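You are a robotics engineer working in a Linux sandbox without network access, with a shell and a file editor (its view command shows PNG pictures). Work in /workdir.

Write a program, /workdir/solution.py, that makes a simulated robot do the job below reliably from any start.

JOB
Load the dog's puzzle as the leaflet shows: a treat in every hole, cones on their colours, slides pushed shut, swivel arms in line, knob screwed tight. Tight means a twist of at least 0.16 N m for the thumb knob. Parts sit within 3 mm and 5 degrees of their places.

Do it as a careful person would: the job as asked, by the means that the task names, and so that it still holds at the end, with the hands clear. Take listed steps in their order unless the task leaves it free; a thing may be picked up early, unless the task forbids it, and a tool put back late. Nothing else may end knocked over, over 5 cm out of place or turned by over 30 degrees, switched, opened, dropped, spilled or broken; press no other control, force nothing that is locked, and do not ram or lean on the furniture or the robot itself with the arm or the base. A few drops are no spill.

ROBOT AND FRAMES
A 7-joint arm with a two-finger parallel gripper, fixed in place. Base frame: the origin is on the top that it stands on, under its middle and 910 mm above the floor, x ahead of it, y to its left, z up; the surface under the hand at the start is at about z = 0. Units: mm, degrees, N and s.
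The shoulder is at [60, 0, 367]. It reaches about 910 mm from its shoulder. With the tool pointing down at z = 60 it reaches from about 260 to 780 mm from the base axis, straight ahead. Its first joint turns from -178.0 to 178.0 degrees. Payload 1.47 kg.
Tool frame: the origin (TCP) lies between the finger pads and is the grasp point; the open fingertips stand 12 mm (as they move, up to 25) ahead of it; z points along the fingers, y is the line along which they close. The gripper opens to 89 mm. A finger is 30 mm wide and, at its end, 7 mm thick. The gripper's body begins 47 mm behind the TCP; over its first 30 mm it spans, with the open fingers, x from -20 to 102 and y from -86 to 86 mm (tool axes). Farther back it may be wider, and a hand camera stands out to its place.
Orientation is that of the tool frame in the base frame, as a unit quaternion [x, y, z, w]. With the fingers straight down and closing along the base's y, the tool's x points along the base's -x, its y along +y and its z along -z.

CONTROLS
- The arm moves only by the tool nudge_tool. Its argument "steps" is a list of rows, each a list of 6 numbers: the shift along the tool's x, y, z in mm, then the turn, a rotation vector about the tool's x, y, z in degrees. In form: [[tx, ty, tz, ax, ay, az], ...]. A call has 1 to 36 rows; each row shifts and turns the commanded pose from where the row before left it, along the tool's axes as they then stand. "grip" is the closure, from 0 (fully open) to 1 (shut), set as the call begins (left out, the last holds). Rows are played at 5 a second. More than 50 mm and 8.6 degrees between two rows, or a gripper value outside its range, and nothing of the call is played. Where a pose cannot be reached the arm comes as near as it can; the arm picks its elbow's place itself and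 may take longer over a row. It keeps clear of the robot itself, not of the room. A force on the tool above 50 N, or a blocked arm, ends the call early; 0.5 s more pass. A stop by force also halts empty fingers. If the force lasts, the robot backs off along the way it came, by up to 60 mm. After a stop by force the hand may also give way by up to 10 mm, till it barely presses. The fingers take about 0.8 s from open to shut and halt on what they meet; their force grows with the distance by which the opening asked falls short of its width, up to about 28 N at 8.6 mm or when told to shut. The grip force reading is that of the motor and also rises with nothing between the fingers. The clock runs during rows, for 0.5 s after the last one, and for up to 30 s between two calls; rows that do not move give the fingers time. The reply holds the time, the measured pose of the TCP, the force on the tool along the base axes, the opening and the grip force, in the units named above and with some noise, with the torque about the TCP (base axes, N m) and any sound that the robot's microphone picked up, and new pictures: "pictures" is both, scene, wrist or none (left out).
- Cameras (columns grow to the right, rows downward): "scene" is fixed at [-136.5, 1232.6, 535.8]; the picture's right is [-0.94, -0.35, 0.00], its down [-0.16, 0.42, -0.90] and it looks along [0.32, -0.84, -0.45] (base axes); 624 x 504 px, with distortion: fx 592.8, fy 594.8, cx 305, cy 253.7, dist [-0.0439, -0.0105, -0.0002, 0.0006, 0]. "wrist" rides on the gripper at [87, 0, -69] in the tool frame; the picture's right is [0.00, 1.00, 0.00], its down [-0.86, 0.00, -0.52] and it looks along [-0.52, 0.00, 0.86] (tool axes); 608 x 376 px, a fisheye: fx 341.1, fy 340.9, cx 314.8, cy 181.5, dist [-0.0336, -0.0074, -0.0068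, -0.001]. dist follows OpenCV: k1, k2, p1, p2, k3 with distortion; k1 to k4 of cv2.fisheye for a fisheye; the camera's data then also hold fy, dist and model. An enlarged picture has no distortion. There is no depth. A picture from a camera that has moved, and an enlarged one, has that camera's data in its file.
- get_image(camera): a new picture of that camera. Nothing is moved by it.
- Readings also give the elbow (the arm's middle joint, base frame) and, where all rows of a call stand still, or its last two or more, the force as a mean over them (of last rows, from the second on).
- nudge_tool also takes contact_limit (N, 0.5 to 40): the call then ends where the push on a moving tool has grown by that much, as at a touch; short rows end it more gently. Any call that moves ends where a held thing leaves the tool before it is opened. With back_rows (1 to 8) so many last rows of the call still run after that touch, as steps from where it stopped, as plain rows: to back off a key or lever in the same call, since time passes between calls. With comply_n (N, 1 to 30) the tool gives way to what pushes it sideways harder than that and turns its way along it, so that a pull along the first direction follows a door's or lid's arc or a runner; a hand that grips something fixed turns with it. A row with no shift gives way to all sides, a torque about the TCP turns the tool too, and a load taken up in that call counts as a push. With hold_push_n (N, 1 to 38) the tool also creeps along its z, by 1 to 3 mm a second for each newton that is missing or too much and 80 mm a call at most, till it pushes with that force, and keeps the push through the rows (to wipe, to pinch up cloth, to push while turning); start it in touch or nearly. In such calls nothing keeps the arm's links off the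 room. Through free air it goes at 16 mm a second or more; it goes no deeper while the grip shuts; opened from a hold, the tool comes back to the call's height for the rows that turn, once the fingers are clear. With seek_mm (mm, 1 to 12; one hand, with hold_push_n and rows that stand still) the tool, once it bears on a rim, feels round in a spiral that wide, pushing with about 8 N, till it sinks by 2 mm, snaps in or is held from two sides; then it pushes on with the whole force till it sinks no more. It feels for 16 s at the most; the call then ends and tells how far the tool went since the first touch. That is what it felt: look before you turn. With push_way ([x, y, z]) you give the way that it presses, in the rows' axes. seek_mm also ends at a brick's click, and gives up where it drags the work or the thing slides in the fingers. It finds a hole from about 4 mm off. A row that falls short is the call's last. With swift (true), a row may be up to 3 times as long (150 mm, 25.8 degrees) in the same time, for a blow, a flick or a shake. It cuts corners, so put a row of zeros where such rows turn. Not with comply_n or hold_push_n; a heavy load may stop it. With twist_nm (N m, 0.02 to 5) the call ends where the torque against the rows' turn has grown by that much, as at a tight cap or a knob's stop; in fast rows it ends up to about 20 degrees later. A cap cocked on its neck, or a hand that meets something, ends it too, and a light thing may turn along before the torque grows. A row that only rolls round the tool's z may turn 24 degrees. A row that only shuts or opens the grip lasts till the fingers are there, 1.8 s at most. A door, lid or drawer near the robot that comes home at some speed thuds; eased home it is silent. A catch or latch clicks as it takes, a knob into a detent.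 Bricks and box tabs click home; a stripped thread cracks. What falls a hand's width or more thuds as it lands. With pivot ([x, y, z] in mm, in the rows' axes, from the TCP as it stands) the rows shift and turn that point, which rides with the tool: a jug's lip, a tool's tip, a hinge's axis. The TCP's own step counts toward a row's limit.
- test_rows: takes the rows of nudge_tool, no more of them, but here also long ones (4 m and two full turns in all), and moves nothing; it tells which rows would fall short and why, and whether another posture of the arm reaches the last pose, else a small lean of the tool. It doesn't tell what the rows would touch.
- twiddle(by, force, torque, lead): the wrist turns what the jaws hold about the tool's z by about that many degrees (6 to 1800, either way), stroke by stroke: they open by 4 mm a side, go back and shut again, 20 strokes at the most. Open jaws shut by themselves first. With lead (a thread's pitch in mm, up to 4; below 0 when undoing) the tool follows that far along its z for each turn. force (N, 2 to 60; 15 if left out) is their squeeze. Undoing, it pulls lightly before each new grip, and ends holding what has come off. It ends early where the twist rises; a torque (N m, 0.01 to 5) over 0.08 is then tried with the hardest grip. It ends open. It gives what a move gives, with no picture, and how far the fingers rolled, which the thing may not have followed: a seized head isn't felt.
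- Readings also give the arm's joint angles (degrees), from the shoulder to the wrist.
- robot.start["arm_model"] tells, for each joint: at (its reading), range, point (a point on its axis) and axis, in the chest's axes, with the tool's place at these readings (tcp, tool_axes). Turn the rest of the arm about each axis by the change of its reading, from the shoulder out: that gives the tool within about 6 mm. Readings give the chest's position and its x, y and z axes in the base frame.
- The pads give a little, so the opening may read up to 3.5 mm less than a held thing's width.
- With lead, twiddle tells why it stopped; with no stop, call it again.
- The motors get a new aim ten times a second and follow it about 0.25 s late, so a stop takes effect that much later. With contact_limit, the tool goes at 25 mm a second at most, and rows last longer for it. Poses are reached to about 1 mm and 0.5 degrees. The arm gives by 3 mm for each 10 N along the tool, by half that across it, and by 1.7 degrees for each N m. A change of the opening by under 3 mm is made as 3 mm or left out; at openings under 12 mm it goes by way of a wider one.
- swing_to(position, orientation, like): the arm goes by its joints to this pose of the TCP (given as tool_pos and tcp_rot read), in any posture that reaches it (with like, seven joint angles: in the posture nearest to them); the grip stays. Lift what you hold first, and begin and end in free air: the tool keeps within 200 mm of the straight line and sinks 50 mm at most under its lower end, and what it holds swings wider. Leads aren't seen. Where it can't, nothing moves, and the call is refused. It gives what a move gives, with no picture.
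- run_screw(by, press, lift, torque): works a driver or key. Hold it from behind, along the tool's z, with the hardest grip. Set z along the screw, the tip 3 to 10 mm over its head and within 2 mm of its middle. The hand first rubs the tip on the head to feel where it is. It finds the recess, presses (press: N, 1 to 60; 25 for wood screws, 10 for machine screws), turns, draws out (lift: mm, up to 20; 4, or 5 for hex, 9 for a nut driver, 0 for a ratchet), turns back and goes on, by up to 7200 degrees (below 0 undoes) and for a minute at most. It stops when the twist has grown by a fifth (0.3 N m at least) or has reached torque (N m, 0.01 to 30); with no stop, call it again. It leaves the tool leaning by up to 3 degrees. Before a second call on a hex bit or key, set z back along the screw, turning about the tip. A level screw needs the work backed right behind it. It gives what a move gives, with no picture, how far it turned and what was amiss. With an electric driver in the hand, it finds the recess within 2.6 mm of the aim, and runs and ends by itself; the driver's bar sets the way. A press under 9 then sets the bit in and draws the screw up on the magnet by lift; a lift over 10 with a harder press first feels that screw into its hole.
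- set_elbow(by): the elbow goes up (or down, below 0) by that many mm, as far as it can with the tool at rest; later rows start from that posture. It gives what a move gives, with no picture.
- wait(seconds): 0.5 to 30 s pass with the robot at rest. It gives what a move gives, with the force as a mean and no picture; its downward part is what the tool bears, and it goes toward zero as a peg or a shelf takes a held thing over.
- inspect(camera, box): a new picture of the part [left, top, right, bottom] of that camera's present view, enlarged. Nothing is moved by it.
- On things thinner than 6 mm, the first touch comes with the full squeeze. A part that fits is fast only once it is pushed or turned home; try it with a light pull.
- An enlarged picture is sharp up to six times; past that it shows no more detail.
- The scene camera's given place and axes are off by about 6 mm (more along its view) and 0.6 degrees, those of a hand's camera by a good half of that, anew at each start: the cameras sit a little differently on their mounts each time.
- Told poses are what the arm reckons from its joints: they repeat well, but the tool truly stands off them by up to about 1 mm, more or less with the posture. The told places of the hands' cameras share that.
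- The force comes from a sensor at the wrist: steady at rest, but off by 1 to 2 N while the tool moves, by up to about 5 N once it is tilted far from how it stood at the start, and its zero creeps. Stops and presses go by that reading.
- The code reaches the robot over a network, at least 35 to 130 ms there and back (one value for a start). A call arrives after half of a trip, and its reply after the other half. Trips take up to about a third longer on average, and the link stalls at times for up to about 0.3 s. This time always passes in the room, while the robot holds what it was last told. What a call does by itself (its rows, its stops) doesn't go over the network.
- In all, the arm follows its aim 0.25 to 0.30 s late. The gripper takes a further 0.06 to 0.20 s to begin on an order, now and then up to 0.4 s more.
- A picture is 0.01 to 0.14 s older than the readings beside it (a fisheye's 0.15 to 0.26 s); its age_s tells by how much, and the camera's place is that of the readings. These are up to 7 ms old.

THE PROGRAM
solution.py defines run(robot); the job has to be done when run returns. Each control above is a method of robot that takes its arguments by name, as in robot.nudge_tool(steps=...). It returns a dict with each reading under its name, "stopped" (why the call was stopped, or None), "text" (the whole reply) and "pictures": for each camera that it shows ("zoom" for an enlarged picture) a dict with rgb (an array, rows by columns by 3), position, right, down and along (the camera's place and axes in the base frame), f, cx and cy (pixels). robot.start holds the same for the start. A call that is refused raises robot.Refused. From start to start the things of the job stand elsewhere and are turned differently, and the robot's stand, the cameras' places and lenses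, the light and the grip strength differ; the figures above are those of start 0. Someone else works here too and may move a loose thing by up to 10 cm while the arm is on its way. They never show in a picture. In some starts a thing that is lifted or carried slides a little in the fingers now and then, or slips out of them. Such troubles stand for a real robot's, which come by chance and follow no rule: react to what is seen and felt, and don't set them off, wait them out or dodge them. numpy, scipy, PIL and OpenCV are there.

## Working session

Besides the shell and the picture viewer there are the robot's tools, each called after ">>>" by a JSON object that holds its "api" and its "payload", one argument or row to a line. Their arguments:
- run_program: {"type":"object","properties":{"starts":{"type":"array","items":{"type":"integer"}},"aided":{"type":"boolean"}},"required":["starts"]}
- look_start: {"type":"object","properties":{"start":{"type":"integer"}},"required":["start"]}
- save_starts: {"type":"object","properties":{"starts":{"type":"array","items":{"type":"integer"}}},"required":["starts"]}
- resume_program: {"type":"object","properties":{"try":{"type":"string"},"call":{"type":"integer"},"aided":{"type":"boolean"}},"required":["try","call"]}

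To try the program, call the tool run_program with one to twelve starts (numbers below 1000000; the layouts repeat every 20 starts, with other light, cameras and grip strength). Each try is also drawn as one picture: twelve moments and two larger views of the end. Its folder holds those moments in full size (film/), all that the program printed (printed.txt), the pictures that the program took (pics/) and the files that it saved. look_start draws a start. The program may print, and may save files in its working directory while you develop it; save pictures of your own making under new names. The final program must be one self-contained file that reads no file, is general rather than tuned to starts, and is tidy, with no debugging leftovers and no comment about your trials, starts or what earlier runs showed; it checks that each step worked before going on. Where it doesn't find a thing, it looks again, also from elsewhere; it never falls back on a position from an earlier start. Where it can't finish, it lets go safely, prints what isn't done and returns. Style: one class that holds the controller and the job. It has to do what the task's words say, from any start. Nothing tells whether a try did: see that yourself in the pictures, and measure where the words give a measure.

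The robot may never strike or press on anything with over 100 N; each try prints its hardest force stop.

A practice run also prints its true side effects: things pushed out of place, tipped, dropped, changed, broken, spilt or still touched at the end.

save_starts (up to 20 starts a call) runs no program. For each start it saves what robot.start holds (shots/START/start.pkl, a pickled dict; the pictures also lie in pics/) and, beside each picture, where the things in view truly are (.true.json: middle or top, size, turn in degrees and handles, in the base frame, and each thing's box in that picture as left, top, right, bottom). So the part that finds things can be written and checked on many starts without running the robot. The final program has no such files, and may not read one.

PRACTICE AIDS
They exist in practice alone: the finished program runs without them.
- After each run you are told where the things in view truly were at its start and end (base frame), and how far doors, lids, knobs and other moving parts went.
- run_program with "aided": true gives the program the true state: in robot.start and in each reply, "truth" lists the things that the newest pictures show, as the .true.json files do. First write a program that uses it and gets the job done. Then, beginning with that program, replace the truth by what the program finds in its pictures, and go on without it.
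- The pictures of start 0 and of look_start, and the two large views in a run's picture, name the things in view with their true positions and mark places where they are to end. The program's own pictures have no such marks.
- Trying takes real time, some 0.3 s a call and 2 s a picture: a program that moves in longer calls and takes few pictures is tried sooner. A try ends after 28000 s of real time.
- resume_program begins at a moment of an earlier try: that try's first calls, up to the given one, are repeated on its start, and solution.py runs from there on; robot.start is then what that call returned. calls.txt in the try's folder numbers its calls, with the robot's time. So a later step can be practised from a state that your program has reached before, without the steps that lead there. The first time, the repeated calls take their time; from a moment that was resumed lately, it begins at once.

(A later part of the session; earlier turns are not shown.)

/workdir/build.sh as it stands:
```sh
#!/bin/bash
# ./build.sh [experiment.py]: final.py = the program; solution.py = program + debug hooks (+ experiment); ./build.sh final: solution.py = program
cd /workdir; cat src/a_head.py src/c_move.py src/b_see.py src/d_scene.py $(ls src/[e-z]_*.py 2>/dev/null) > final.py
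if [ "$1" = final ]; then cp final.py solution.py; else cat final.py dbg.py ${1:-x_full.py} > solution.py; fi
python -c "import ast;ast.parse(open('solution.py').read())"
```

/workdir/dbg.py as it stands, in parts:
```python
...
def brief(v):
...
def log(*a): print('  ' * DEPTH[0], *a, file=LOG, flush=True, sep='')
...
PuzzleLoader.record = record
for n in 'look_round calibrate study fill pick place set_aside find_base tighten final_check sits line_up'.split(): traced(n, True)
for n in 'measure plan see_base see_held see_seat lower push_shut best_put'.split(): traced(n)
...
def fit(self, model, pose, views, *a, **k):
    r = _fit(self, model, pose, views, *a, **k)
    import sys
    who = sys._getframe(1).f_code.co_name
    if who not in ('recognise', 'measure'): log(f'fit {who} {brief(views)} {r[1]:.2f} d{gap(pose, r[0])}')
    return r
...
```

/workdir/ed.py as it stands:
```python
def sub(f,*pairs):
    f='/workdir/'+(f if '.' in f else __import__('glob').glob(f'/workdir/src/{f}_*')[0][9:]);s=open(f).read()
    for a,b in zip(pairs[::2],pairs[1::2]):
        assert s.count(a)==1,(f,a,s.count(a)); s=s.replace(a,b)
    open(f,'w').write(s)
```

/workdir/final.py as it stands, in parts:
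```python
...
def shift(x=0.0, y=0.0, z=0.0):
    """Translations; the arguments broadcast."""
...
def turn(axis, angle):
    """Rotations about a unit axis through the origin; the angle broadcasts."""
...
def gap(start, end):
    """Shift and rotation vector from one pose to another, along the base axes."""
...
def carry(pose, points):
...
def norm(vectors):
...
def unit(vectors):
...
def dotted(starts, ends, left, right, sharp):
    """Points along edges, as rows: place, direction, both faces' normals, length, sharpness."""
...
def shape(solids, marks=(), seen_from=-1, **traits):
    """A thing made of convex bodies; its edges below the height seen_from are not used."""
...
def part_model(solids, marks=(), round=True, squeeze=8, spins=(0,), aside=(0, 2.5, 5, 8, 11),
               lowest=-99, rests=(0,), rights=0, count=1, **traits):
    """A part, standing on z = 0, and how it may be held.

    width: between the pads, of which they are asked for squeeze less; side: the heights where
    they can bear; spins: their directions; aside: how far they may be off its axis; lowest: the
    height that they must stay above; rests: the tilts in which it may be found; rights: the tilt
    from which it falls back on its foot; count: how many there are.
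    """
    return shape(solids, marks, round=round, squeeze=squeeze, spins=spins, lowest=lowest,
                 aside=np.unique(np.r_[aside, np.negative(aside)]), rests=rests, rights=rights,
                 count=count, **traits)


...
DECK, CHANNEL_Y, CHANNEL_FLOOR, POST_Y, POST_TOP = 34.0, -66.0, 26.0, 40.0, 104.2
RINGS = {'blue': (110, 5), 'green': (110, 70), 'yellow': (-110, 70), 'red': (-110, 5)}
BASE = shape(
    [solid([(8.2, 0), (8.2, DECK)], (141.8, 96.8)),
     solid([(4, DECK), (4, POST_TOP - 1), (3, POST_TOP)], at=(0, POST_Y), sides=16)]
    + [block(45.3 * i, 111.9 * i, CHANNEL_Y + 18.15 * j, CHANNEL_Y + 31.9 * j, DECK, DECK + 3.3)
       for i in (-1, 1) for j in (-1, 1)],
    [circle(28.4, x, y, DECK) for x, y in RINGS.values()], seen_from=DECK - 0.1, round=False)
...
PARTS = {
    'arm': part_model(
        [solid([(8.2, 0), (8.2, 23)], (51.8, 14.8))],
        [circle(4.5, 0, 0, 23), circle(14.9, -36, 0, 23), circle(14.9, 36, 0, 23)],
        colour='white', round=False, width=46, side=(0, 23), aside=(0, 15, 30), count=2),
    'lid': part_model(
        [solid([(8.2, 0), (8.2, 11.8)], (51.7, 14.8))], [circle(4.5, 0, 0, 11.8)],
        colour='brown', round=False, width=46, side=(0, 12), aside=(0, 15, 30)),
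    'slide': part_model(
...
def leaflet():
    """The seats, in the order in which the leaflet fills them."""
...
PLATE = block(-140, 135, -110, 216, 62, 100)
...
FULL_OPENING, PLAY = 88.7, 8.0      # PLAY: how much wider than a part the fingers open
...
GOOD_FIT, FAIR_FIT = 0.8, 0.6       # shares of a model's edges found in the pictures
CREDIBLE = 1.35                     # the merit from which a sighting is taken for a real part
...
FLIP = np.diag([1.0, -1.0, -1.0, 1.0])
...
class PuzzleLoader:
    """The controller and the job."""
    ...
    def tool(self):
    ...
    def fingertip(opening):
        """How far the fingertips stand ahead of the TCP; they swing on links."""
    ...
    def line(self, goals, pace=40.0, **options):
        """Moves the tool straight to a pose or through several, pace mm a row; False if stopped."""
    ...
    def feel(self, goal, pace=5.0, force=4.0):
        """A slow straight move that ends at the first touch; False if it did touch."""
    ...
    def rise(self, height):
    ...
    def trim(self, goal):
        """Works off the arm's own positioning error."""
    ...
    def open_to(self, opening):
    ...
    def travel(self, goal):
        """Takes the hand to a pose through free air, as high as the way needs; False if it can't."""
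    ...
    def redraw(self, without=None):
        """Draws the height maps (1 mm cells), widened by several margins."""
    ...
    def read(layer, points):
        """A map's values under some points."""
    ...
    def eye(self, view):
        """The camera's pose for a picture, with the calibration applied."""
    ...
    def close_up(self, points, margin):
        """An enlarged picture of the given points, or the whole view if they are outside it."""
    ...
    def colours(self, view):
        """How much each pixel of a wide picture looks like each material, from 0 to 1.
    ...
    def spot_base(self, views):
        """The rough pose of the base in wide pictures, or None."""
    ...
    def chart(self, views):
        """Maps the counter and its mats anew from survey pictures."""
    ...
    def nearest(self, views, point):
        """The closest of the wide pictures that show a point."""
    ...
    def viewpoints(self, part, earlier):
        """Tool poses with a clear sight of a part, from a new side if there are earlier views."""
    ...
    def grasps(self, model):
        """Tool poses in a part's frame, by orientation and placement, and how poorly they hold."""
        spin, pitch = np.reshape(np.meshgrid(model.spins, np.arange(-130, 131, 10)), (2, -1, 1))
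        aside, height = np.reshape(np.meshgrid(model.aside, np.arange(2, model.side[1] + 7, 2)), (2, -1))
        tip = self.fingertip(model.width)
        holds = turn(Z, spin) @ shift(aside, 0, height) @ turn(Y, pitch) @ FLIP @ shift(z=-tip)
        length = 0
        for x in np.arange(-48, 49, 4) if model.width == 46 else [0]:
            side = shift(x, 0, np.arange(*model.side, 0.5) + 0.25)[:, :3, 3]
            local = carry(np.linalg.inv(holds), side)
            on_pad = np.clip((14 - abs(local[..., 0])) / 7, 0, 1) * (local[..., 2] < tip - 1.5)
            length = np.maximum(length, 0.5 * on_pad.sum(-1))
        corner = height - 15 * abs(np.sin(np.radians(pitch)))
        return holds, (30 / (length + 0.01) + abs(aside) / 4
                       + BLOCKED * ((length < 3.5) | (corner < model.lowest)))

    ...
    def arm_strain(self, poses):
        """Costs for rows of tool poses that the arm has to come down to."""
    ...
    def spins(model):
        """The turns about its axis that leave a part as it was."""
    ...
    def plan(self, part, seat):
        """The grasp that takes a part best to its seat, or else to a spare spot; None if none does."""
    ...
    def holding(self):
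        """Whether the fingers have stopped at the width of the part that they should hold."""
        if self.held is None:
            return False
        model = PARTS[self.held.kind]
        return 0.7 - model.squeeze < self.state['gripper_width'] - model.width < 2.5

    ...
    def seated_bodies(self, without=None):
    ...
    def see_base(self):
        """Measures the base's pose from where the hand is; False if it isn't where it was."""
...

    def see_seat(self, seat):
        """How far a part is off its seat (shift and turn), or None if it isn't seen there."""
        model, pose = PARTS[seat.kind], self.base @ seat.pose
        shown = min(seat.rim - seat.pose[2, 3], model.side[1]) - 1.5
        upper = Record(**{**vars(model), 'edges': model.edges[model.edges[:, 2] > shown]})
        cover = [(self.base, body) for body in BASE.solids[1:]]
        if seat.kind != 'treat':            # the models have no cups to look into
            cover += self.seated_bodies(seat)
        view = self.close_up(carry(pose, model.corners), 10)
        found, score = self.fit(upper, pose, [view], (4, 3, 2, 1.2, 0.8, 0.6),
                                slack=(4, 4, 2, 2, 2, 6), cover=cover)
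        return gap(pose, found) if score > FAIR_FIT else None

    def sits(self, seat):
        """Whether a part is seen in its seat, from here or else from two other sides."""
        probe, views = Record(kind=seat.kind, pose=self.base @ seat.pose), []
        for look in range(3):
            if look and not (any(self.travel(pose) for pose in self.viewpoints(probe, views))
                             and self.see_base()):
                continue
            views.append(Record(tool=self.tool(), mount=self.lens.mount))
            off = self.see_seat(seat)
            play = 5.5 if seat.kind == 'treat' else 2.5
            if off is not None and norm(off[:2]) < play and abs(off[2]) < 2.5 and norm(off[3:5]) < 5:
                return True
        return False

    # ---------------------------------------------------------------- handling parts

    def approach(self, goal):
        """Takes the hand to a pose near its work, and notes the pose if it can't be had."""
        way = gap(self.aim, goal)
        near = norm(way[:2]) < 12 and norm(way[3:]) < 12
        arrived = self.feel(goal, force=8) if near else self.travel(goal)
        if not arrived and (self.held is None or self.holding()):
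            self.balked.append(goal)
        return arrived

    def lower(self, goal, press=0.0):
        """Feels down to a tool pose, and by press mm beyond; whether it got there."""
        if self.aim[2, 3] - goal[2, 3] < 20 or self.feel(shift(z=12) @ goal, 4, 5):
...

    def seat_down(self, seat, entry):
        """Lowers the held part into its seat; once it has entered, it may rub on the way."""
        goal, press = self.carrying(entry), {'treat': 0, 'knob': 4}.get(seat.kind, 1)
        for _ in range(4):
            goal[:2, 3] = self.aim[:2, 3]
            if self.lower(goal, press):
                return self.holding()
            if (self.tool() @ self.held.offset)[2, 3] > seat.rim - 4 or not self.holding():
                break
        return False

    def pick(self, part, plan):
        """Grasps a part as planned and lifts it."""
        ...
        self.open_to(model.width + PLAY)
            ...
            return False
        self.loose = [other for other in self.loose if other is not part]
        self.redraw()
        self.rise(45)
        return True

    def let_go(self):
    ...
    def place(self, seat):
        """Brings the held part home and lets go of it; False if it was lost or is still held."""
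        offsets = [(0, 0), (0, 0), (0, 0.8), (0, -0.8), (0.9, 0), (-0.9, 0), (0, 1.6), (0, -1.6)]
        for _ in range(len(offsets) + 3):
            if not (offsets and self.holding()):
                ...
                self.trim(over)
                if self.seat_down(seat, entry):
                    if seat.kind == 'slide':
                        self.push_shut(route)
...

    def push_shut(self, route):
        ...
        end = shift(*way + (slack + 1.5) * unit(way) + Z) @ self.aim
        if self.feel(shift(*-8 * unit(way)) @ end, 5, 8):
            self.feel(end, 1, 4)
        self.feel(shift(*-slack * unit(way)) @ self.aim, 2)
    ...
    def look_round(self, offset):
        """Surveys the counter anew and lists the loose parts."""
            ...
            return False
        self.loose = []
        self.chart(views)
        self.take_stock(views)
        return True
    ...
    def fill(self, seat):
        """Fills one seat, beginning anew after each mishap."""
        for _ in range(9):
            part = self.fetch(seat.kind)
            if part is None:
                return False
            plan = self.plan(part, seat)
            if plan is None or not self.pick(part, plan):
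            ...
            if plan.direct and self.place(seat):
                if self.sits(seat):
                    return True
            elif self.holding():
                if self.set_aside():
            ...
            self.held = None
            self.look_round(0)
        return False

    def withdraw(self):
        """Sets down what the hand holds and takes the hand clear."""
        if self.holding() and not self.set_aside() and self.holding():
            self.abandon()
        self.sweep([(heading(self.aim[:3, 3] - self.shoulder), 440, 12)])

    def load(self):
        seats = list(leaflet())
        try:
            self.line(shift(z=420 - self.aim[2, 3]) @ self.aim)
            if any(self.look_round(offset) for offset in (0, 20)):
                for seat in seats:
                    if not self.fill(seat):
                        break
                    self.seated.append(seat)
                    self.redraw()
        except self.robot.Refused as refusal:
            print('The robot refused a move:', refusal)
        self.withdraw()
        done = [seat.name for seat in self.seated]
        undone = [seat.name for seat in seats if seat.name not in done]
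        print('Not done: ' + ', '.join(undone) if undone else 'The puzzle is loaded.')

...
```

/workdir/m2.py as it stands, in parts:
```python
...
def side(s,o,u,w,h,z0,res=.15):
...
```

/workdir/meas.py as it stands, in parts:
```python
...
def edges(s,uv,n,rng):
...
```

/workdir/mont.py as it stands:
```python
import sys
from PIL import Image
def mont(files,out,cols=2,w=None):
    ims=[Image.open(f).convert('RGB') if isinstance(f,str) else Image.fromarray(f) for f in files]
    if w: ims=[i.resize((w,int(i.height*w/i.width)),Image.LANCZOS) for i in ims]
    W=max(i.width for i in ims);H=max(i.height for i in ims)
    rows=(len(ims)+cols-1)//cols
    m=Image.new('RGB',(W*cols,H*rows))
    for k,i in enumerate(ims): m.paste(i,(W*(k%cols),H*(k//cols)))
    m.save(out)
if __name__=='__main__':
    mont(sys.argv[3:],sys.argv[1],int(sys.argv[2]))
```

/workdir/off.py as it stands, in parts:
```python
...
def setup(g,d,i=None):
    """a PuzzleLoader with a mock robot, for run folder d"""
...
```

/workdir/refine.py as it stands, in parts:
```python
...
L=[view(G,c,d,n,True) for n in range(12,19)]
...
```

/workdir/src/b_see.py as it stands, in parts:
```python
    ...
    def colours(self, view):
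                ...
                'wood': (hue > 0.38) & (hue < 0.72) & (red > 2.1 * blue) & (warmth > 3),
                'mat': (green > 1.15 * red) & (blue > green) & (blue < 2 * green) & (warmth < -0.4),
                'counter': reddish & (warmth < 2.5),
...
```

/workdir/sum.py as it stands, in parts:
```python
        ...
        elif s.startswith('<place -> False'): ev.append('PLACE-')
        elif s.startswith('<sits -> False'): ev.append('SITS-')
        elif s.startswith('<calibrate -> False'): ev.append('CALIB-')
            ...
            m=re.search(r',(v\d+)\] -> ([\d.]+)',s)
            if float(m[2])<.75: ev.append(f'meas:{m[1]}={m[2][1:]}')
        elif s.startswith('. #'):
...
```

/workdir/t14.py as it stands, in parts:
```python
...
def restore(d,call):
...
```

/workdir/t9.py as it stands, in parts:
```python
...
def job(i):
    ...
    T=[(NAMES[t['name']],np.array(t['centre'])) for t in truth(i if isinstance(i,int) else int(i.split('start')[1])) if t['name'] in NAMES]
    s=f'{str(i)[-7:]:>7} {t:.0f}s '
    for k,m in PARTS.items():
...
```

```bash
cd /workdir && python - <<'EOF'
from ed import sub
sub('b',"""'mat': (green > 1.15 * red) & (blue > green) & (blue < 2 * green) & (warmth < -0.4),""",
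"""'mat': (green > 1.15 * red) & (abs(blue / green - 1.4) < 0.55) & (warmth < -0.1),""")
s=open('t9.py').read()
s=s.replace("s=f'{str(i)[-7:]:>7} {t:.0f}s '","s=f'{str(i)[-7:]:>7} {t:.0f}s mat{(c.ground>0).sum()//1000} '")
open('t9.py','w').write(s)
EOF
./build.sh && python t9.py 013_start18 013_start0 013_start9 013_start7 013_start5 013_start1 012_start15 012_start6 0 1 2 3 4 5 6 7 8 9 10 11 12 13 14 15 16 17 18 19 | cut -c1-130
```

```text
start18 15s mat119 ar 2.15  li 2.23  sl 1.88  tr 1.75  kn 1.74  [ 470 -288]
_start0 13s mat121 ar 2.21  li 2.07  sl 1.71  tr 1.60  kn 1.41  [490 -99]
_start9 14s mat119 ar 2.21  li 2.11/1.20x2  sl 1.85  tr 1.55  kn 1.94/1.03x1  [ 366 -253]
_start7 14s mat120 ar 1.70  li 2.18  sl 1.71  tr 1.64  kn 1.13  [ 501 -140]
_start5 13s mat123 ar 2.07  li 1.49  sl 1.56  tr 1.11  kn 1.15  [ 358 -183]bl 1.17  
_start1 13s mat116 ar 2.22  li 2.27  sl 1.70  tr 1.79  kn 1.42  [ 398 -203]
start15 14s mat120 ar 2.08  li 2.17  sl 1.85/1.00x1  tr 1.48  kn 1.76  [ 451 -356]
_start6 12s mat119 ar 2.19  li 1.80  sl 1.91  tr 1.85  kn 1.55  [ 115 -272]
      0 12s mat121 ar 2.10  li 2.07/1.03x2  sl 1.82  tr 1.68  kn 1.52  [490 -97]
      1 13s mat116 ar 2.16  li 2.28/1.01x1  sl 1.67  tr 1.79  kn 1.32  [ 398 -202]
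      2 12s mat118 ar 1.98  li 2.12  sl 1.83  tr 1.44  kn 1.53  [434  -5]
      3 11s mat120 ar 2.05  li 2.08/1.30x2  sl 1.79  tr 1.82  kn 1.49/1.00x1  [247  -9]
      4 15s mat120 ar 2.16  li 2.28/1.09x3  sl 1.87  tr 1.62  kn 1.66  [  97 -516]
      5 12s mat121 ar 2.15  li 2.15/1.15x2  sl 1.82  tr 1.30  kn 1.48  [ 350 -181]
      6 12s mat120 ar 2.00  li 1.94  sl 1.93  tr 1.50  kn 1.53  [ 110 -273]
      7 12s mat119 ar 2.09  li 2.24  sl 1.79  tr 1.83  kn 1.17  [ 502 -137]
      8 15s mat110 ar 1.77  li 2.01/0.96x1  sl 1.68  tr MISS7[537 405][463 287][499 223][440 -27][656 107][644 265][421  74] 1.41/
      9 13s mat119 ar 2.12  li 2.18/1.06x2  sl 1.86  tr 1.28  kn 1.92/1.13x1  [ 368 -251]
     10 12s mat120 ar 1.91  li 2.11  sl 1.74  tr 1.71  kn 1.52  [ 388 -132]
     11 13s mat119 ar 2.08  li 2.03  sl 1.70  tr 1.50  kn 1.36  [ 452 -191]
     12 14s mat120 ar 2.17  li 2.11  sl 1.74  tr 1.36  kn 1.52  [  50 -447]bl MISS1[620 -72] /1.97x1  ye MISS1[492 365] /2.12x1  
     13 13s mat120 ar 2.11  li 2.25/1.12x2  sl 1.76  tr 1.60  kn 1.56  [ 154 -359]
     14 12s mat119 ar 2.07  li 2.10  sl 1.74  tr 1.62  kn 1.51  [502  67]
     15 14s mat118 ar 2.05/0.99x1  li 2.21/0.98x2  sl 1.93  tr 1.21  kn 1.82  [ 457 -348]
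     16 13s mat119 ar 2.10  li 2.12  sl 1.72  tr 1.67/1.00x1  kn 1.64  [ 463 -163]
     17 12s mat119 ar 1.71  li 2.04/0.96x1  sl 1.74  tr 1.19  kn 1.29  [471  11]
     18 13s mat118 ar 1.99  li 2.27/1.02x1  sl 1.83  tr 1.69  kn 1.83  [ 472 -283]
     19 12s mat120 ar 2.12  li 2.16/1.13x3  sl 1.90  tr 1.64  kn 1.56  [ 299 -355]
```

```bash
cd /workdir && python - <<'EOF'
from ed import sub
sub('a','''               lowest=-99, rests=(0,), rights=0, count=1, **traits):''','''               span=0, lowest=-99, rests=(0,), rights=0, count=1, **traits):''',
'''    width: between the pads, of which they are asked for squeeze less; side: the heights where
    they can bear; spins: their directions; aside: how far they may be off its axis; lowest: the
    height that they must stay above; rests: the tilts in which it may be found; rights: the tilt
    from which it falls back on its foot; count: how many there are.
    """
    return shape(solids, marks, round=round, squeeze=squeeze, spins=spins, lowest=lowest,''',
'''    width: between the pads, of which they are asked for squeeze less; side, span: the heights and
    the half length where they can bear; spins: their directions; aside: how far they may be off its
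    axis; lowest: the height that they must stay above; rests: the tilts in which it may be found;
    rights: the tilt from which it falls back on its foot; count: how many there are.
    """
    return shape(solids, marks, round=round, squeeze=squeeze, spins=spins, span=span, lowest=lowest,''',
"width=46, side=(0, 23), aside","width=46, side=(0, 23), span=48, aside",
"width=46, side=(0, 12), aside","width=46, side=(0, 12), span=48, aside")
sub('e','''        length = 0
        for x in np.arange(-48, 49, 4) if model.width == 46 else [0]:
''','''        length = deepest = 0
        for x in np.arange(-model.span, model.span + 1, 4):
''','''            length = np.maximum(length, 0.5 * on_pad.sum(-1))
''','''            length = np.maximum(length, 0.5 * on_pad.sum(-1))
            deepest = np.maximum(deepest, (on_pad * (tip - local[..., 2])).max(-1))
''','''(30 / (length + 0.01) + abs(aside) / 4
''','''(30 / (length + 0.01) + abs(aside) / 4 + 2 * np.maximum(7 - deepest, 0)
''')
s=open('src/f_job.py').read()
a=s.index("    def see_seat(");b=s.index("    # ---------------------------------------------------------------- handling parts")
s=s[:a]+'''    def see_seat(self, seat):
        """How far a part is off its seat (shift and turn), or None if it isn't seen there."""
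        model, pose = PARTS[seat.kind], self.base @ seat.pose
        sunk = -1 if seat.rim == POST_TOP else min(seat.rim - seat.pose[2, 3], model.side[1]) - 1.5
        shown = Record(**{**vars(model), 'edges': model.edges[model.edges[:, 2] > sunk]})
        cover = [(self.base, body) for body in BASE.solids[1:]]
        if seat.kind != 'treat':            # the models have no cups to look into
            cover += self.seated_bodies(seat)
        view = self.close_up(carry(pose, model.corners), 10)
        starts = [pose] + [pose @ turn(Z, angle) @ shift(x=3) for angle in range(0, 360, 60)
                           if model.round]
        starts += [pose @ turn(Z, angle) for angle in (5, -5, 10, -10, 16, -16) if model.span]
        best, off = FAIR_FIT, None
        for start in starts:
            found, score = self.fit(shown, start, [view], (4, 3, 2, 1.2, 0.8, 0.6),
                                    slack=(4, 4, 2, 2, 2, 6), cover=cover)
            if score > best:
                best, off = score, gap(pose, found) * [1, 1, 1, 1, 1, not model.round]
            if best > GOOD_FIT:
                break
        return off

    def misfit(self, seat):
        """How far a part is off its seat, where 1 is just right and infinity not seen at all.

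        In doubt it looks from two other sides as well.
        """
        probe, views, least = Record(kind=seat.kind, pose=self.base @ seat.pose), [], np.inf
        for look in range(3):
            if look and not any(self.travel(pose) for pose in self.viewpoints(probe, views)):
                break
            views.append(Record(tool=self.tool(), mount=self.lens.mount))
            self.see_base()
            off = self.see_seat(seat)
            if off is not None:
                play = 5.5 if seat.kind == 'treat' else 2.5
                least = min(least, max(norm(off[:2]) / play, abs(off[2]) / 2.5, norm(off[3:]) / 3.5))
            if least < 1:
                break
        return least

'''+s[b:]
open('src/f_job.py','w').write(s)
sub('f','''        """Whether the fingers have stopped at the width of the part that they should hold."""
        if self.held is None:
''','''        """Whether the fingers press on something as wide as the part that they should hold."""
        if self.held is None or self.state['grasp_force'] < 0.8:
''','''    def seat_down(self, seat, entry):
        """Lowers the held part into its seat; once it has entered, it may rub on the way."""
''','''    def seat_down(self, seat, entry, seek):
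        """Lowers the held part into its seat; once it has entered, it may rub on the way.

        With seek, a part that lands on the rim is led round in a small spiral till it drops in.
        """
''','''            if (self.tool() @ self.held.offset)[2, 3] > seat.rim - 4 or not self.holding():
                break
        return False
''','''            outside = (self.tool() @ self.held.offset)[2, 3] > seat.rim - 4
            if not self.holding() or (outside and not seek):
                break
            if outside:
                self.state = self.robot.nudge_tool(steps=[[0.0] * 6] * 5, hold_push_n=5, seek_mm=2,
                                                   push_way=(-self.aim[2, :3]).tolist())
                self.aim, seek = self.tool(), False
                self.rise(2)
        return False
''','''        self.loose = [other for other in self.loose if other is not part]
        self.redraw()
        self.rise(45)
        return True
''','''        plan_view = carry(pose, model.corners)[:, :2]
        beyond = plan_view - np.clip(plan_view, PLATE.corners.min(0)[:2], PLATE.corners.max(0)[:2])
        if norm(beyond).min() < 5:          # the stand's plate overhangs it
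            self.feel(shift(*20 * unit(beyond.sum(0)), 4) @ self.aim, force=8)
        if not self.feel(shift(z=10) @ self.aim, force=10) and self.holding():
            self.let_go()
            return False
        self.loose = [other for other in self.loose if other is not part]
        self.redraw()
        self.rise(35)
        return True
''','''        offsets = [(0, 0), (0, 0), (0, 0.8), (0, -0.8), (0.9, 0), (-0.9, 0), (0, 1.6), (0, -1.6)]
''','''        offsets = [(0, 0), (0, 0), (0, 0.8), (0, -0.8), (0.9, 0), (-0.9, 0), (0, 0), (0, 0)]
''','''self.seat_down(seat, entry):
''','''self.seat_down(seat, entry, seek=len(offsets) < 2 and seat.kind != 'treat'):
''','''        if self.feel(shift(*-8 * unit(way)) @ end, 5, 8):
''','''        if any(self.feel(shift(*-8 * unit(way)) @ end, 5, 8) for _ in range(2)):
''','''        self.loose = []
        self.chart(views)
''','''        self.loose = [part for part in self.loose if part.merit > CREDIBLE]
        self.chart(views)
''','''        """Fills one seat, beginning anew after each mishap."""
        for _ in range(9):
''','''        """Fills one seat, beginning anew after each mishap; returns the part's misfit."""
        for attempt in range(9):
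''','''            if part is None:
                return False
            plan''','''            if part is None:
                break
            plan''','''                if self.sits(seat):
                    return True
''','''                misfit = self.misfit(seat)
                movable = seat.kind not in ('treat', 'slide', 'knob') and attempt < 4
                if misfit < (1 if movable else np.inf):
                    return misfit
                self.loose.append(Record(kind=seat.kind, pose=self.base @ seat.pose, merit=2.0, misses=0))
''','''            self.look_round(0)
        return False
''','''            self.look_round(0)
        return np.inf

    def align(self, seat):
        """Turns a swivel arm or the lid into line by pinching its end."""
        model = PARTS[seat.kind]
        grips = (self.base @ seat.pose @ self.spins(model) @ shift(36, 0, model.side[1] - 9) @ FLIP
                 @ shift(z=-self.fingertip(model.width)))
        grip = grips[self.arm_strain(grips).argmin()]
        self.open_to(FULL_OPENING)
        above = shift(z=POST_TOP + 30 - seat.pose[2, 3]) @ grip
        if self.approach(above):
            self.trim(above)
            if self.lower(grip):
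                self.open_to(model.width - 1)
                self.open_to(model.width + 2 * PLAY)
            self.line(above, 15)
''','''        seats = list(leaflet())
''','''        seats, misfits = list(leaflet()), {}
''','''                    if not self.fill(seat):
                        break
                    self.seated.append(seat)
                    self.redraw()
''','''                    misfits[seat.name] = self.fill(seat)
                    if misfits[seat.name] == np.inf:
                        break
                    self.seated.append(seat)
                    self.redraw()
            for seat in self.seated:
                if PARTS[seat.kind].span and self.held is None:
                    misfits[seat.name] = self.misfit(seat)
                    if misfits[seat.name] > 1:
                        self.align(seat)
                        misfits[seat.name] = self.misfit(seat)
''','''        done = [seat.name for seat in self.seated]
        undone = [seat.name for seat in seats if seat.name not in done]
''','''        undone = [seat.name for seat in seats if misfits.get(seat.name, np.inf) > 1]
''')
s=open('dbg.py').read()
s=s.replace("final_check sits line_up","align misfit line_up")
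s=s.replace("if who not in ('recognise', 'measure')","if who not in ('recognise', 'measure', 'lies_there')")
s+='''
_follow = PuzzleLoader.follow
def follow(self, leg):
    t = self.state['t']; r = _follow(self, leg)
    STAT['straight' if leg.straight else 'glide' if leg.tight.any() else 'swing'] += self.state['t'] - t
    if not r or leg.cost > 150 or (leg.tight.any() and not leg.straight): log(f'leg {"straight" if leg.straight else "curved"} tight {leg.tight.sum()}/{len(leg.tight)} cost {leg.cost:.0f} {self.state["t"]-t:.0f}s -> {r} {brief(leg.poses[-1])}')
    return r
PuzzleLoader.follow = follow
STAT = dict(straight=0, glide=0, swing=0)
'''
open('dbg.py','w').write(s)
s=open('x_full.py').read().replace("'cpu')","'cpu', {k: round(v) for k, v in STAT.items()})")
open('x_full.py','w').write(s)
s=open('sum.py').read()
s=s.replace("elif s.startswith('<sits -> False'): ev.append('SITS-')","elif s.startswith('<misfit') and float(s.split()[2])>1: ev.append('MISFIT'+s.split()[2])\n        elif s.startswith('>align'): ev.append('ALIGN')\n        elif s.startswith('leg') and '-> False' in s: ev.append('LEG-')")
s=s.replace("<.7: ev","<.72: ev").replace("<.75: ev","<.8: ev")
open('sum.py','w').write(s)
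EOF
./build.sh; cat t15.py; cat > t21.py <<'EOF'
"""see_seat of the stack in the last views"""
from off import *
import re,sys
exec(open('final.py').read());G=globals()
S={s.name:s for s in leaflet()}
for d in sorted(glob.glob('runs/01[23]*')):
    c=setup(G,d);L=open(d+'/log.txt').read().split('\n')
    for i,l in enumerate(L):
        m=re.match(r'\s*see_seat (knob|lid|.*swivel arm) +->',l)
        if not m: continue
        n=int(re.search(r'\[v(\d+)',L[i-1])[1]);v=view(G,c,d,n);c.seated=[S[k] for k in v.s['seated']]
        c.close_up=lambda *a:v
        out=[];f=c.fit
        def fit(*a,**k):
            r=f(*a,**k);out.append(round(r[1],2));return r
        c.fit=fit;off=c.see_seat(S[m[1]]);c.fit=f
        print(d[5:],m[1],n,out,None if off is None else off.round(1))
EOF
python t21.py
```

```text
exec(open('refine.py').read())
import re
def line(x0,x1,y,z):
    a,b=np.array([[x0,y,z]],float),np.array([[x1,y,z]],float);return dotted(a,b,Z[None],Z[None],np.ones(1))
def make(hx=141.8,hy=96.8,ya=-43,yb=-89,r1=-47.85,r2=-34.1,r3=-84.15,r4=-97.9,rx0=45.3,rx1=111.9,rz=3.3,ring=28.4,rec=22,cx=110,cy0=5,cy1=70,py=40,pt=104.2):
    return shape([solid([(8.2,0),(8.2,34)],(hx,hy)),solid([(4,34),(4,pt-1),(3,pt)],at=(0,py),sides=16)]+[block(rx0*i,rx1*i,a,b,34,34+rz) for i in(-1,1) for a,b in((r1,r2),(r3,r4))],
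      [circle(r,x,y,34) for r in(ring,rec) for x in(-cx,cx) for y in(cy0,cy1)]+[line(-42,42,ya,34),line(-42,42,yb,34)],seen_from=33.9,round=False)
for d in ('runs/013_start0','runs/013_start1','runs/013_start18','runs/013_start7'):
    c=setup(G,d);N=[int(m[1]) for m in re.finditer(r'fit see_base \[v(\d+)\] 0.9',open(d+'/log.txt').read())];gr=[]
    for n in N:
        v=view(G,c,d,n)
        if len(v.s['seated'])>6: break
        p,s=c.fit(BASE,c.base,[v],(3,2,1.2,.8),slack=(5,5,2,.5,.5,3));gr.append([p,[v],None])
    print(d[5:],len(gr),'tilts',np.array([tilt(g[0]) for g in gr]).round(2),'z',np.array([g[0][2,3] for g in gr]).round(1))
    joint(c,make,dict(hy=96.8,ya=-43,yb=-89.5,r1=-47.85,r2=-34.1,r3=-84.15,r4=-97.9,rx0=45.3,rx1=111.9,rz=3.3,ring=28.4,rec=22.5,cx=110,cy0=5,cy1=70,py=40,pt=104.2),gr)
012_start1 lower swivel arm 167 [np.float64(0.97)] [ 0.5 -0.4 -0.1 -0.   0.2  0.1]
012_start1 upper swivel arm 193 [np.float64(0.98)] [-0.4 -0.2 -0.4 -0.1  0.1 -0.1]
012_start1 lid 219 [np.float64(0.98)] [ 0.2 -0.3 -0.4  0.   0.4  0.2]
012_start15 lower swivel arm 135 [np.float64(0.99)] [ 0.3  0.3 -0.3  0.   0.   0. ]
012_start15 upper swivel arm 161 [np.float64(0.98)] [ 0.6  0.  -0.  -0.   0.2  0. ]
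012_start15 lid 189 [np.float64(0.86)] [ 0.  -0.1 -0.7 -0.2  0.2  0.2]
012_start15 knob 197 [np.float64(0.93)] [-0.5  0.3  0.5 -0.3  0.   0. ]
012_start6 lower swivel arm 139 [np.float64(0.99)] [ 0.1 -0.1 -0.1  0.   0.1 -0. ]
012_start6 upper swivel arm 165 [np.float64(0.96)] [-0.2 -0.1 -0.2  0.   0.  -0.1]
012_start6 lid 191 [np.float64(0.95)] [ 0.1  0.8 -0.8  0.5  0.2  0.1]
012_start6 knob 199 [np.float64(0.83)] [-0.2  0.2  0.4  0.2 -0.1  0. ]
013_start0 lower swivel arm 159 [np.float64(0.99)] [-0.1 -0.3 -0.2  0.   0.2  0.2]
013_start0 upper swivel arm 189 [np.float64(0.93)] [-0.7  0.1 -0.6  0.1 -0.2  0.3]
013_start0 lid 215 [np.float64(0.94)] [-0.1 -0.2 -0.7 -0.4 -0.1 -0.1]
013_start0 knob 227 [np.float64(0.89)] [-0.6 -1.   0.4 -0.   0.1 -0. ]
013_start1 lower swivel arm 157 [np.float64(0.97)] [ 0.4 -0.8  0.1 -0.1  0.2 -0.3]
013_start1 upper swivel arm 183 [np.float64(0.99)] [-0.3  0.3 -0.5 -0.1  0.2  0.1]
013_start1 lid 209 [np.float64(0.97)] [-0.1 -0.1 -0.8  0.   0.4 -0. ]
013_start1 knob 217 [np.float64(0.88)] [-0.2  0.9  0.7 -0.2 -0.2  0. ]
013_start18 lower swivel arm 133 [np.float64(0.96)] [ 0.2  0.2 -0.   0.  -0.1  0.2]
013_start18 upper swivel arm 164 [np.float64(0.97)] [-0.5 -0.2  0.1 -0.   0.  -0.4]
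013_start18 lid 207 [np.float64(0.94)] [ 0.4  0.2 -1.2  1.6  0.  -0. ]
013_start18 knob 215 [np.float64(0.94)] [-0.3  0.5  0.8 -0.  -0.  -0. ]
013_start5 lower swivel arm 179 [np.float64(0.92)] [-0.5  0.  -0.2 -0.   0.1  0.1]
013_start5 upper swivel arm 205 [np.float64(0.96)] [ 0.   0.6  0.2  0.  -0.1 -0. ]
013_start7 lower swivel arm 156 [np.float64(0.99)] [-0.3  0.1 -0.1 -0.1  0.1 -0.3]
013_start7 upper swivel arm 182 [np.float64(0.98)] [ 0.2  0.   0.4 -0.1  0.1 -0.2]
013_start7 lid 218 [np.float64(0.96)] [-0.9  0.2 -0.5  0.2  0.1  0.2]
```

```bash
cd /workdir && python - <<'EOF'
from ed import sub
sub('a','''def circle(radius, x, y, z, facing=1):
    """The edge points of a hole's rim or a painted circle on a level face."""
    angle = np.linspace(0, 2 * np.pi, 33)
    ring = np.c_[x + radius * np.cos(angle), y + radius * np.sin(angle), z + 0 * angle]
    normal = np.tile(facing * Z, (32, 1))
    return dotted(ring[:-1], ring[1:], normal, normal, np.ones(32))
''','''def mark(x, y, z, facing=1):
    """The edge points of a line through some points of a level face: a rim or a painted line."""
    points = np.stack(np.broadcast_arrays(x, y, z), -1)
    normals = np.tile(facing * Z, (len(points) - 1, 1))
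    return dotted(points[:-1], points[1:], normals, normals, np.ones(len(normals)))


def circle(radius, x, y, z, facing=1):
    angle = np.linspace(0, 2 * np.pi, 33)
    return mark(x + radius * np.cos(angle), y + radius * np.sin(angle), z, facing)
''','''    [circle(28.4, x, y, DECK) for x, y in RINGS.values()], seen_from=DECK - 0.1, round=False)''',
'''    [circle(radius, x, y, DECK) for x, y in RINGS.values() for radius in (22.75, 28.4)]
    + [mark((-42, 42), CHANNEL_Y + side, DECK) for side in (-23.5, 23.6)],
    seen_from=DECK - 0.1, round=False)''')
EOF
./build.sh; cat > t22.py <<'EOF'
"""calibration variants vs scatter of later base fits"""
from off import *
import re,sys
from multiprocessing import Pool
exec(open('final.py').read());G=globals()
S={s.name:s for s in leaflet()}
def job(d):
    c=setup(G,d);T=open(d+'/log.txt').read();V=[];n=1
    while True:
        v=view(G,c,d,n);n+=1
        if v.s['loose']: break
        V.append(v)
    looks=[v for v in V if v.s['base'] is not None];sur=[v for v in V if v.s['base'] is None]
    base0=c.base;he0=c.hand_eye
    B=[view(G,c,d,int(m[1])) for m in re.finditer(r'fit see_base \[v(\d+)\]',T)][::2]
    for v in V: c.colours(v)
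    near=c.nearest(sur,base0[:3,3]+34*Z)
    s=d[5:]
    for name,views in (('old',None),('A',looks),('B',looks+near)):
        if views is None: c.hand_eye=he0;b=base0;sc=0
        else:
            c.hand_eye=np.eye(4);c.held=None
            b,sc=c.fit(BASE,c.spot_base(looks),views,(12,12,8,8,5,5,3,2,1.5,1,1),slack=(30,30,.5,.05,.05,10),calibrate=True)
        R=[]
        for v in B:
            c.seated=[S[k] for k in v.s['seated']];c.base=b
            p,q=c.fit(BASE,b,[v],(6,4,3,2,1.2,.8),slack=(5,5,2,.05,.05,3),cover=c.seated_bodies());R.append(np.r_[gap(b,p)[[0,1,2,5]],q])
        R=np.array(R)
        s+=f'\n  {name:3} {sc:.2f} he{gap(np.eye(4),c.hand_eye).round(1)} mean{R[:,:4].mean(0).round(1)} sd{R[:,:4].std(0).round(2)} score {R[:,4].min():.2f} {np.median(R[:,4]):.2f}'
    return s
if __name__=='__main__':
    for s in Pool(2).map(job,sorted(glob.glob('runs/01[23]*'))): print(s)
EOF
python t22.py
```

```text
012_start1
  old 0.00 he[ 2.4  1.2 -4.3 -0.4  0.3  0.1] mean[ 0.2 -0.1  0.3  0. ] sd[0.46 0.33 0.27 0.02] score 0.84 0.93
  A   0.82 he[ 2.3  1.3 -3.6 -0.4  0.2  0.3] mean[ 0.2 -0.1  0.2  0. ] sd[0.38 0.3  0.29 0.02] score 0.84 0.94
  B   0.81 he[ 2.1  1.3 -3.5 -0.4  0.3  0.3] mean[ 0.1 -0.3 -0.   0. ] sd[0.48 0.38 0.25 0.02] score 0.84 0.94
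012_start15
  old 0.00 he[-0.2  1.5  0.   0.1  0.1 -0.3] mean[-0.  -0.4  0.3  0. ] sd[0.31 0.32 0.2  0.02] score 0.88 0.95
  A   0.82 he[-0.2  1.2  0.6  0.   0.  -0.2] mean[-0.2 -0.5  0.3  0. ] sd[0.39 0.42 0.32 0.02] score 0.86 0.94
  B   0.81 he[-0.5  1.4  0.6  0.   0.  -0.4] mean[-0.3 -0.3  0.2  0. ] sd[0.46 0.52 0.33 0.02] score 0.88 0.94
012_start6
  old 0.00 he[-5.2  0.1  7.1 -0.4  0.1 -0.1] mean[-0.3 -0.2 -0.1  0. ] sd[0.42 0.32 0.23 0.03] score 0.86 0.92
  A   0.80 he[-5.4  0.3  7.1 -0.4  0.2  0. ] mean[-0.2 -0.3 -0.1  0. ] sd[0.47 0.4  0.17 0.02] score 0.87 0.93
  B   0.78 he[-5.7  0.3  7.1 -0.4  0.2 -0.1] mean[-0.4 -0.5 -0.2  0. ] sd[0.61 0.59 0.21 0.02] score 0.87 0.93
013_start0
  old 0.00 he[ 5.4 -4.2 -5.7  0.1  0.2 -0.2] mean[-0.3 -0.   0.2  0. ] sd[0.73 0.48 0.16 0.03] score 0.85 0.94
  A   0.82 he[ 5.2 -3.9 -5.2  0.1  0.3  0.2] mean[-0.3 -0.2  0.2  0. ] sd[0.54 0.31 0.17 0.03] score 0.80 0.93
  B   0.81 he[ 5.1 -3.9 -5.2  0.1  0.3  0.2] mean[-0.4 -0.4  0.2  0. ] sd[0.62 0.36 0.2  0.03] score 0.80 0.94
013_start1
  old 0.00 he[ 2.2  1.5 -4.4 -0.4  0.3  0.2] mean[ 0.1 -0.3  0.3  0. ] sd[0.42 0.31 0.2  0.02] score 0.83 0.95
  A   0.82 he[ 2.3  1.3 -3.6 -0.4  0.2  0.3] mean[ 0.1 -0.3  0.2  0. ] sd[0.41 0.32 0.23 0.02] score 0.83 0.94
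  B   0.81 he[ 2.1  1.4 -3.5 -0.4  0.3  0.3] mean[-0.  -0.4  0.   0. ] sd[0.49 0.43 0.21 0.02] score 0.83 0.95
013_start18
  old 0.00 he[-0.1  3.  -1.6 -0.   0.  -0.1] mean[-0.1 -0.5  0.1  0. ] sd[0.49 0.4  0.21 0.02] score 0.88 0.94
  A   0.82 he[-0.1  3.  -1.2 -0.   0.  -0. ] mean[-0.1 -0.6  0.1  0. ] sd[0.56 0.5  0.23 0.03] score 0.88 0.94
  B   0.78 he[-0.4  3.1 -1.3 -0.1  0.  -0.1] mean[-0.2 -0.7  0.1  0. ] sd[0.72 0.62 0.26 0.02] score 0.88 0.94
013_start5
  old 0.00 he[ 3.2  2.3 -5.1 -0.3 -0.  -1. ] mean[-0.5  0.1  0.4  0.1] sd[1.9  1.13 0.42 0.1 ] score 0.71 0.91
  A   0.81 he[ 2.8  2.3 -4.5 -0.3  0.1 -0.1] mean[-0.3 -0.   0.3  0.1] sd[0.72 0.54 0.23 0.03] score 0.68 0.91
  B   0.80 he[ 2.6  2.4 -4.4 -0.3  0.1  0.1] mean[-0.4 -0.2  0.2  0.1] sd[0.67 0.57 0.24 0.03] score 0.69 0.91
013_start7
  old 0.00 he[-3.4  2.   1.5 -0.4  0.1 -0.2] mean[-0.2 -0.   0.1 -0. ] sd[0.89 0.54 0.26 0.08] score 0.81 0.94
  A   0.82 he[-3.5  1.8  2.1 -0.4  0.1  0.2] mean[-0.2 -0.1  0.1  0. ] sd[0.63 0.28 0.24 0.08] score 0.81 0.94
  B   0.81 he[-3.7  1.8  2.2 -0.4  0.1  0.3] mean[-0.2 -0.3 -0.1  0. ] sd[0.65 0.34 0.23 0.08] score 0.83 0.94
013_start9
  old 0.00 he[-1.1 -0.2  1.7 -0.1 -0.1 -0.4] mean[0.  0.2 0.1 0. ] sd[0.43 0.37 0.17 0.03] score 0.93 0.95
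  A   0.83 he[-1.3 -0.2  2.5 -0.1 -0.  -0.1] mean[-0.  -0.2  0.2  0. ] sd[0.3  0.43 0.1  0.03] score 0.93 0.95
  B   0.81 he[-1.5 -0.1  2.6 -0.1 -0.  -0.2] mean[-0.1 -0.4  0.1  0. ] sd[0.37 0.47 0.1  0.03] score 0.93 0.95
```

```bash
cd /workdir && python - <<'EOF'
from ed import sub
sub('f','pose, score = self.fit(BASE, level, [view], (4, 3, 2, 1.2, 0.8),','pose, score = self.fit(BASE, level, [view], (6, 4, 3, 2, 1.2, 0.8),')
EOF
./build.sh
python - <<'EOF'
from t14 import *
c,part,seat=restore('runs/013_start0',820)
v=view(G,c,'runs/013_start0',219);c.aim=c.tool()
c.follow=lambda leg:print('leg',leg.straight,leg.tight.astype(int),round(leg.cost),leg.poses[-1][:3,3]) or True
t=time.time();P=c.viewpoints(part,[]);print(len(P),time.time()-t)
t=time.time();print(c.travel(P[0]),time.time()-t)
pl=c.plan(part,seat);print(pl.cost,pl.direct)
t=time.time();print(c.travel(shift(z=35)@part.pose@pl.spin@pl.hold),time.time()-t)
EOF
```

```text
5 0.14673066139221191
leg True [0 0 0 0] 0 [374.16   5.58 161.14]
True 0.011020421981811523
4.983697555122024 True
leg False [0 0 0 0 0 0 0 0 0 0 0 0 0 0 0 0 0 0 0 0 0 0 0 0 0 0 0 0 0 0 0] 0 [402.6  -18.76 156.  ]
leg True [0 0 1] 2 [402.6  -18.76  72.63]
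True 0.031795501708984375
```

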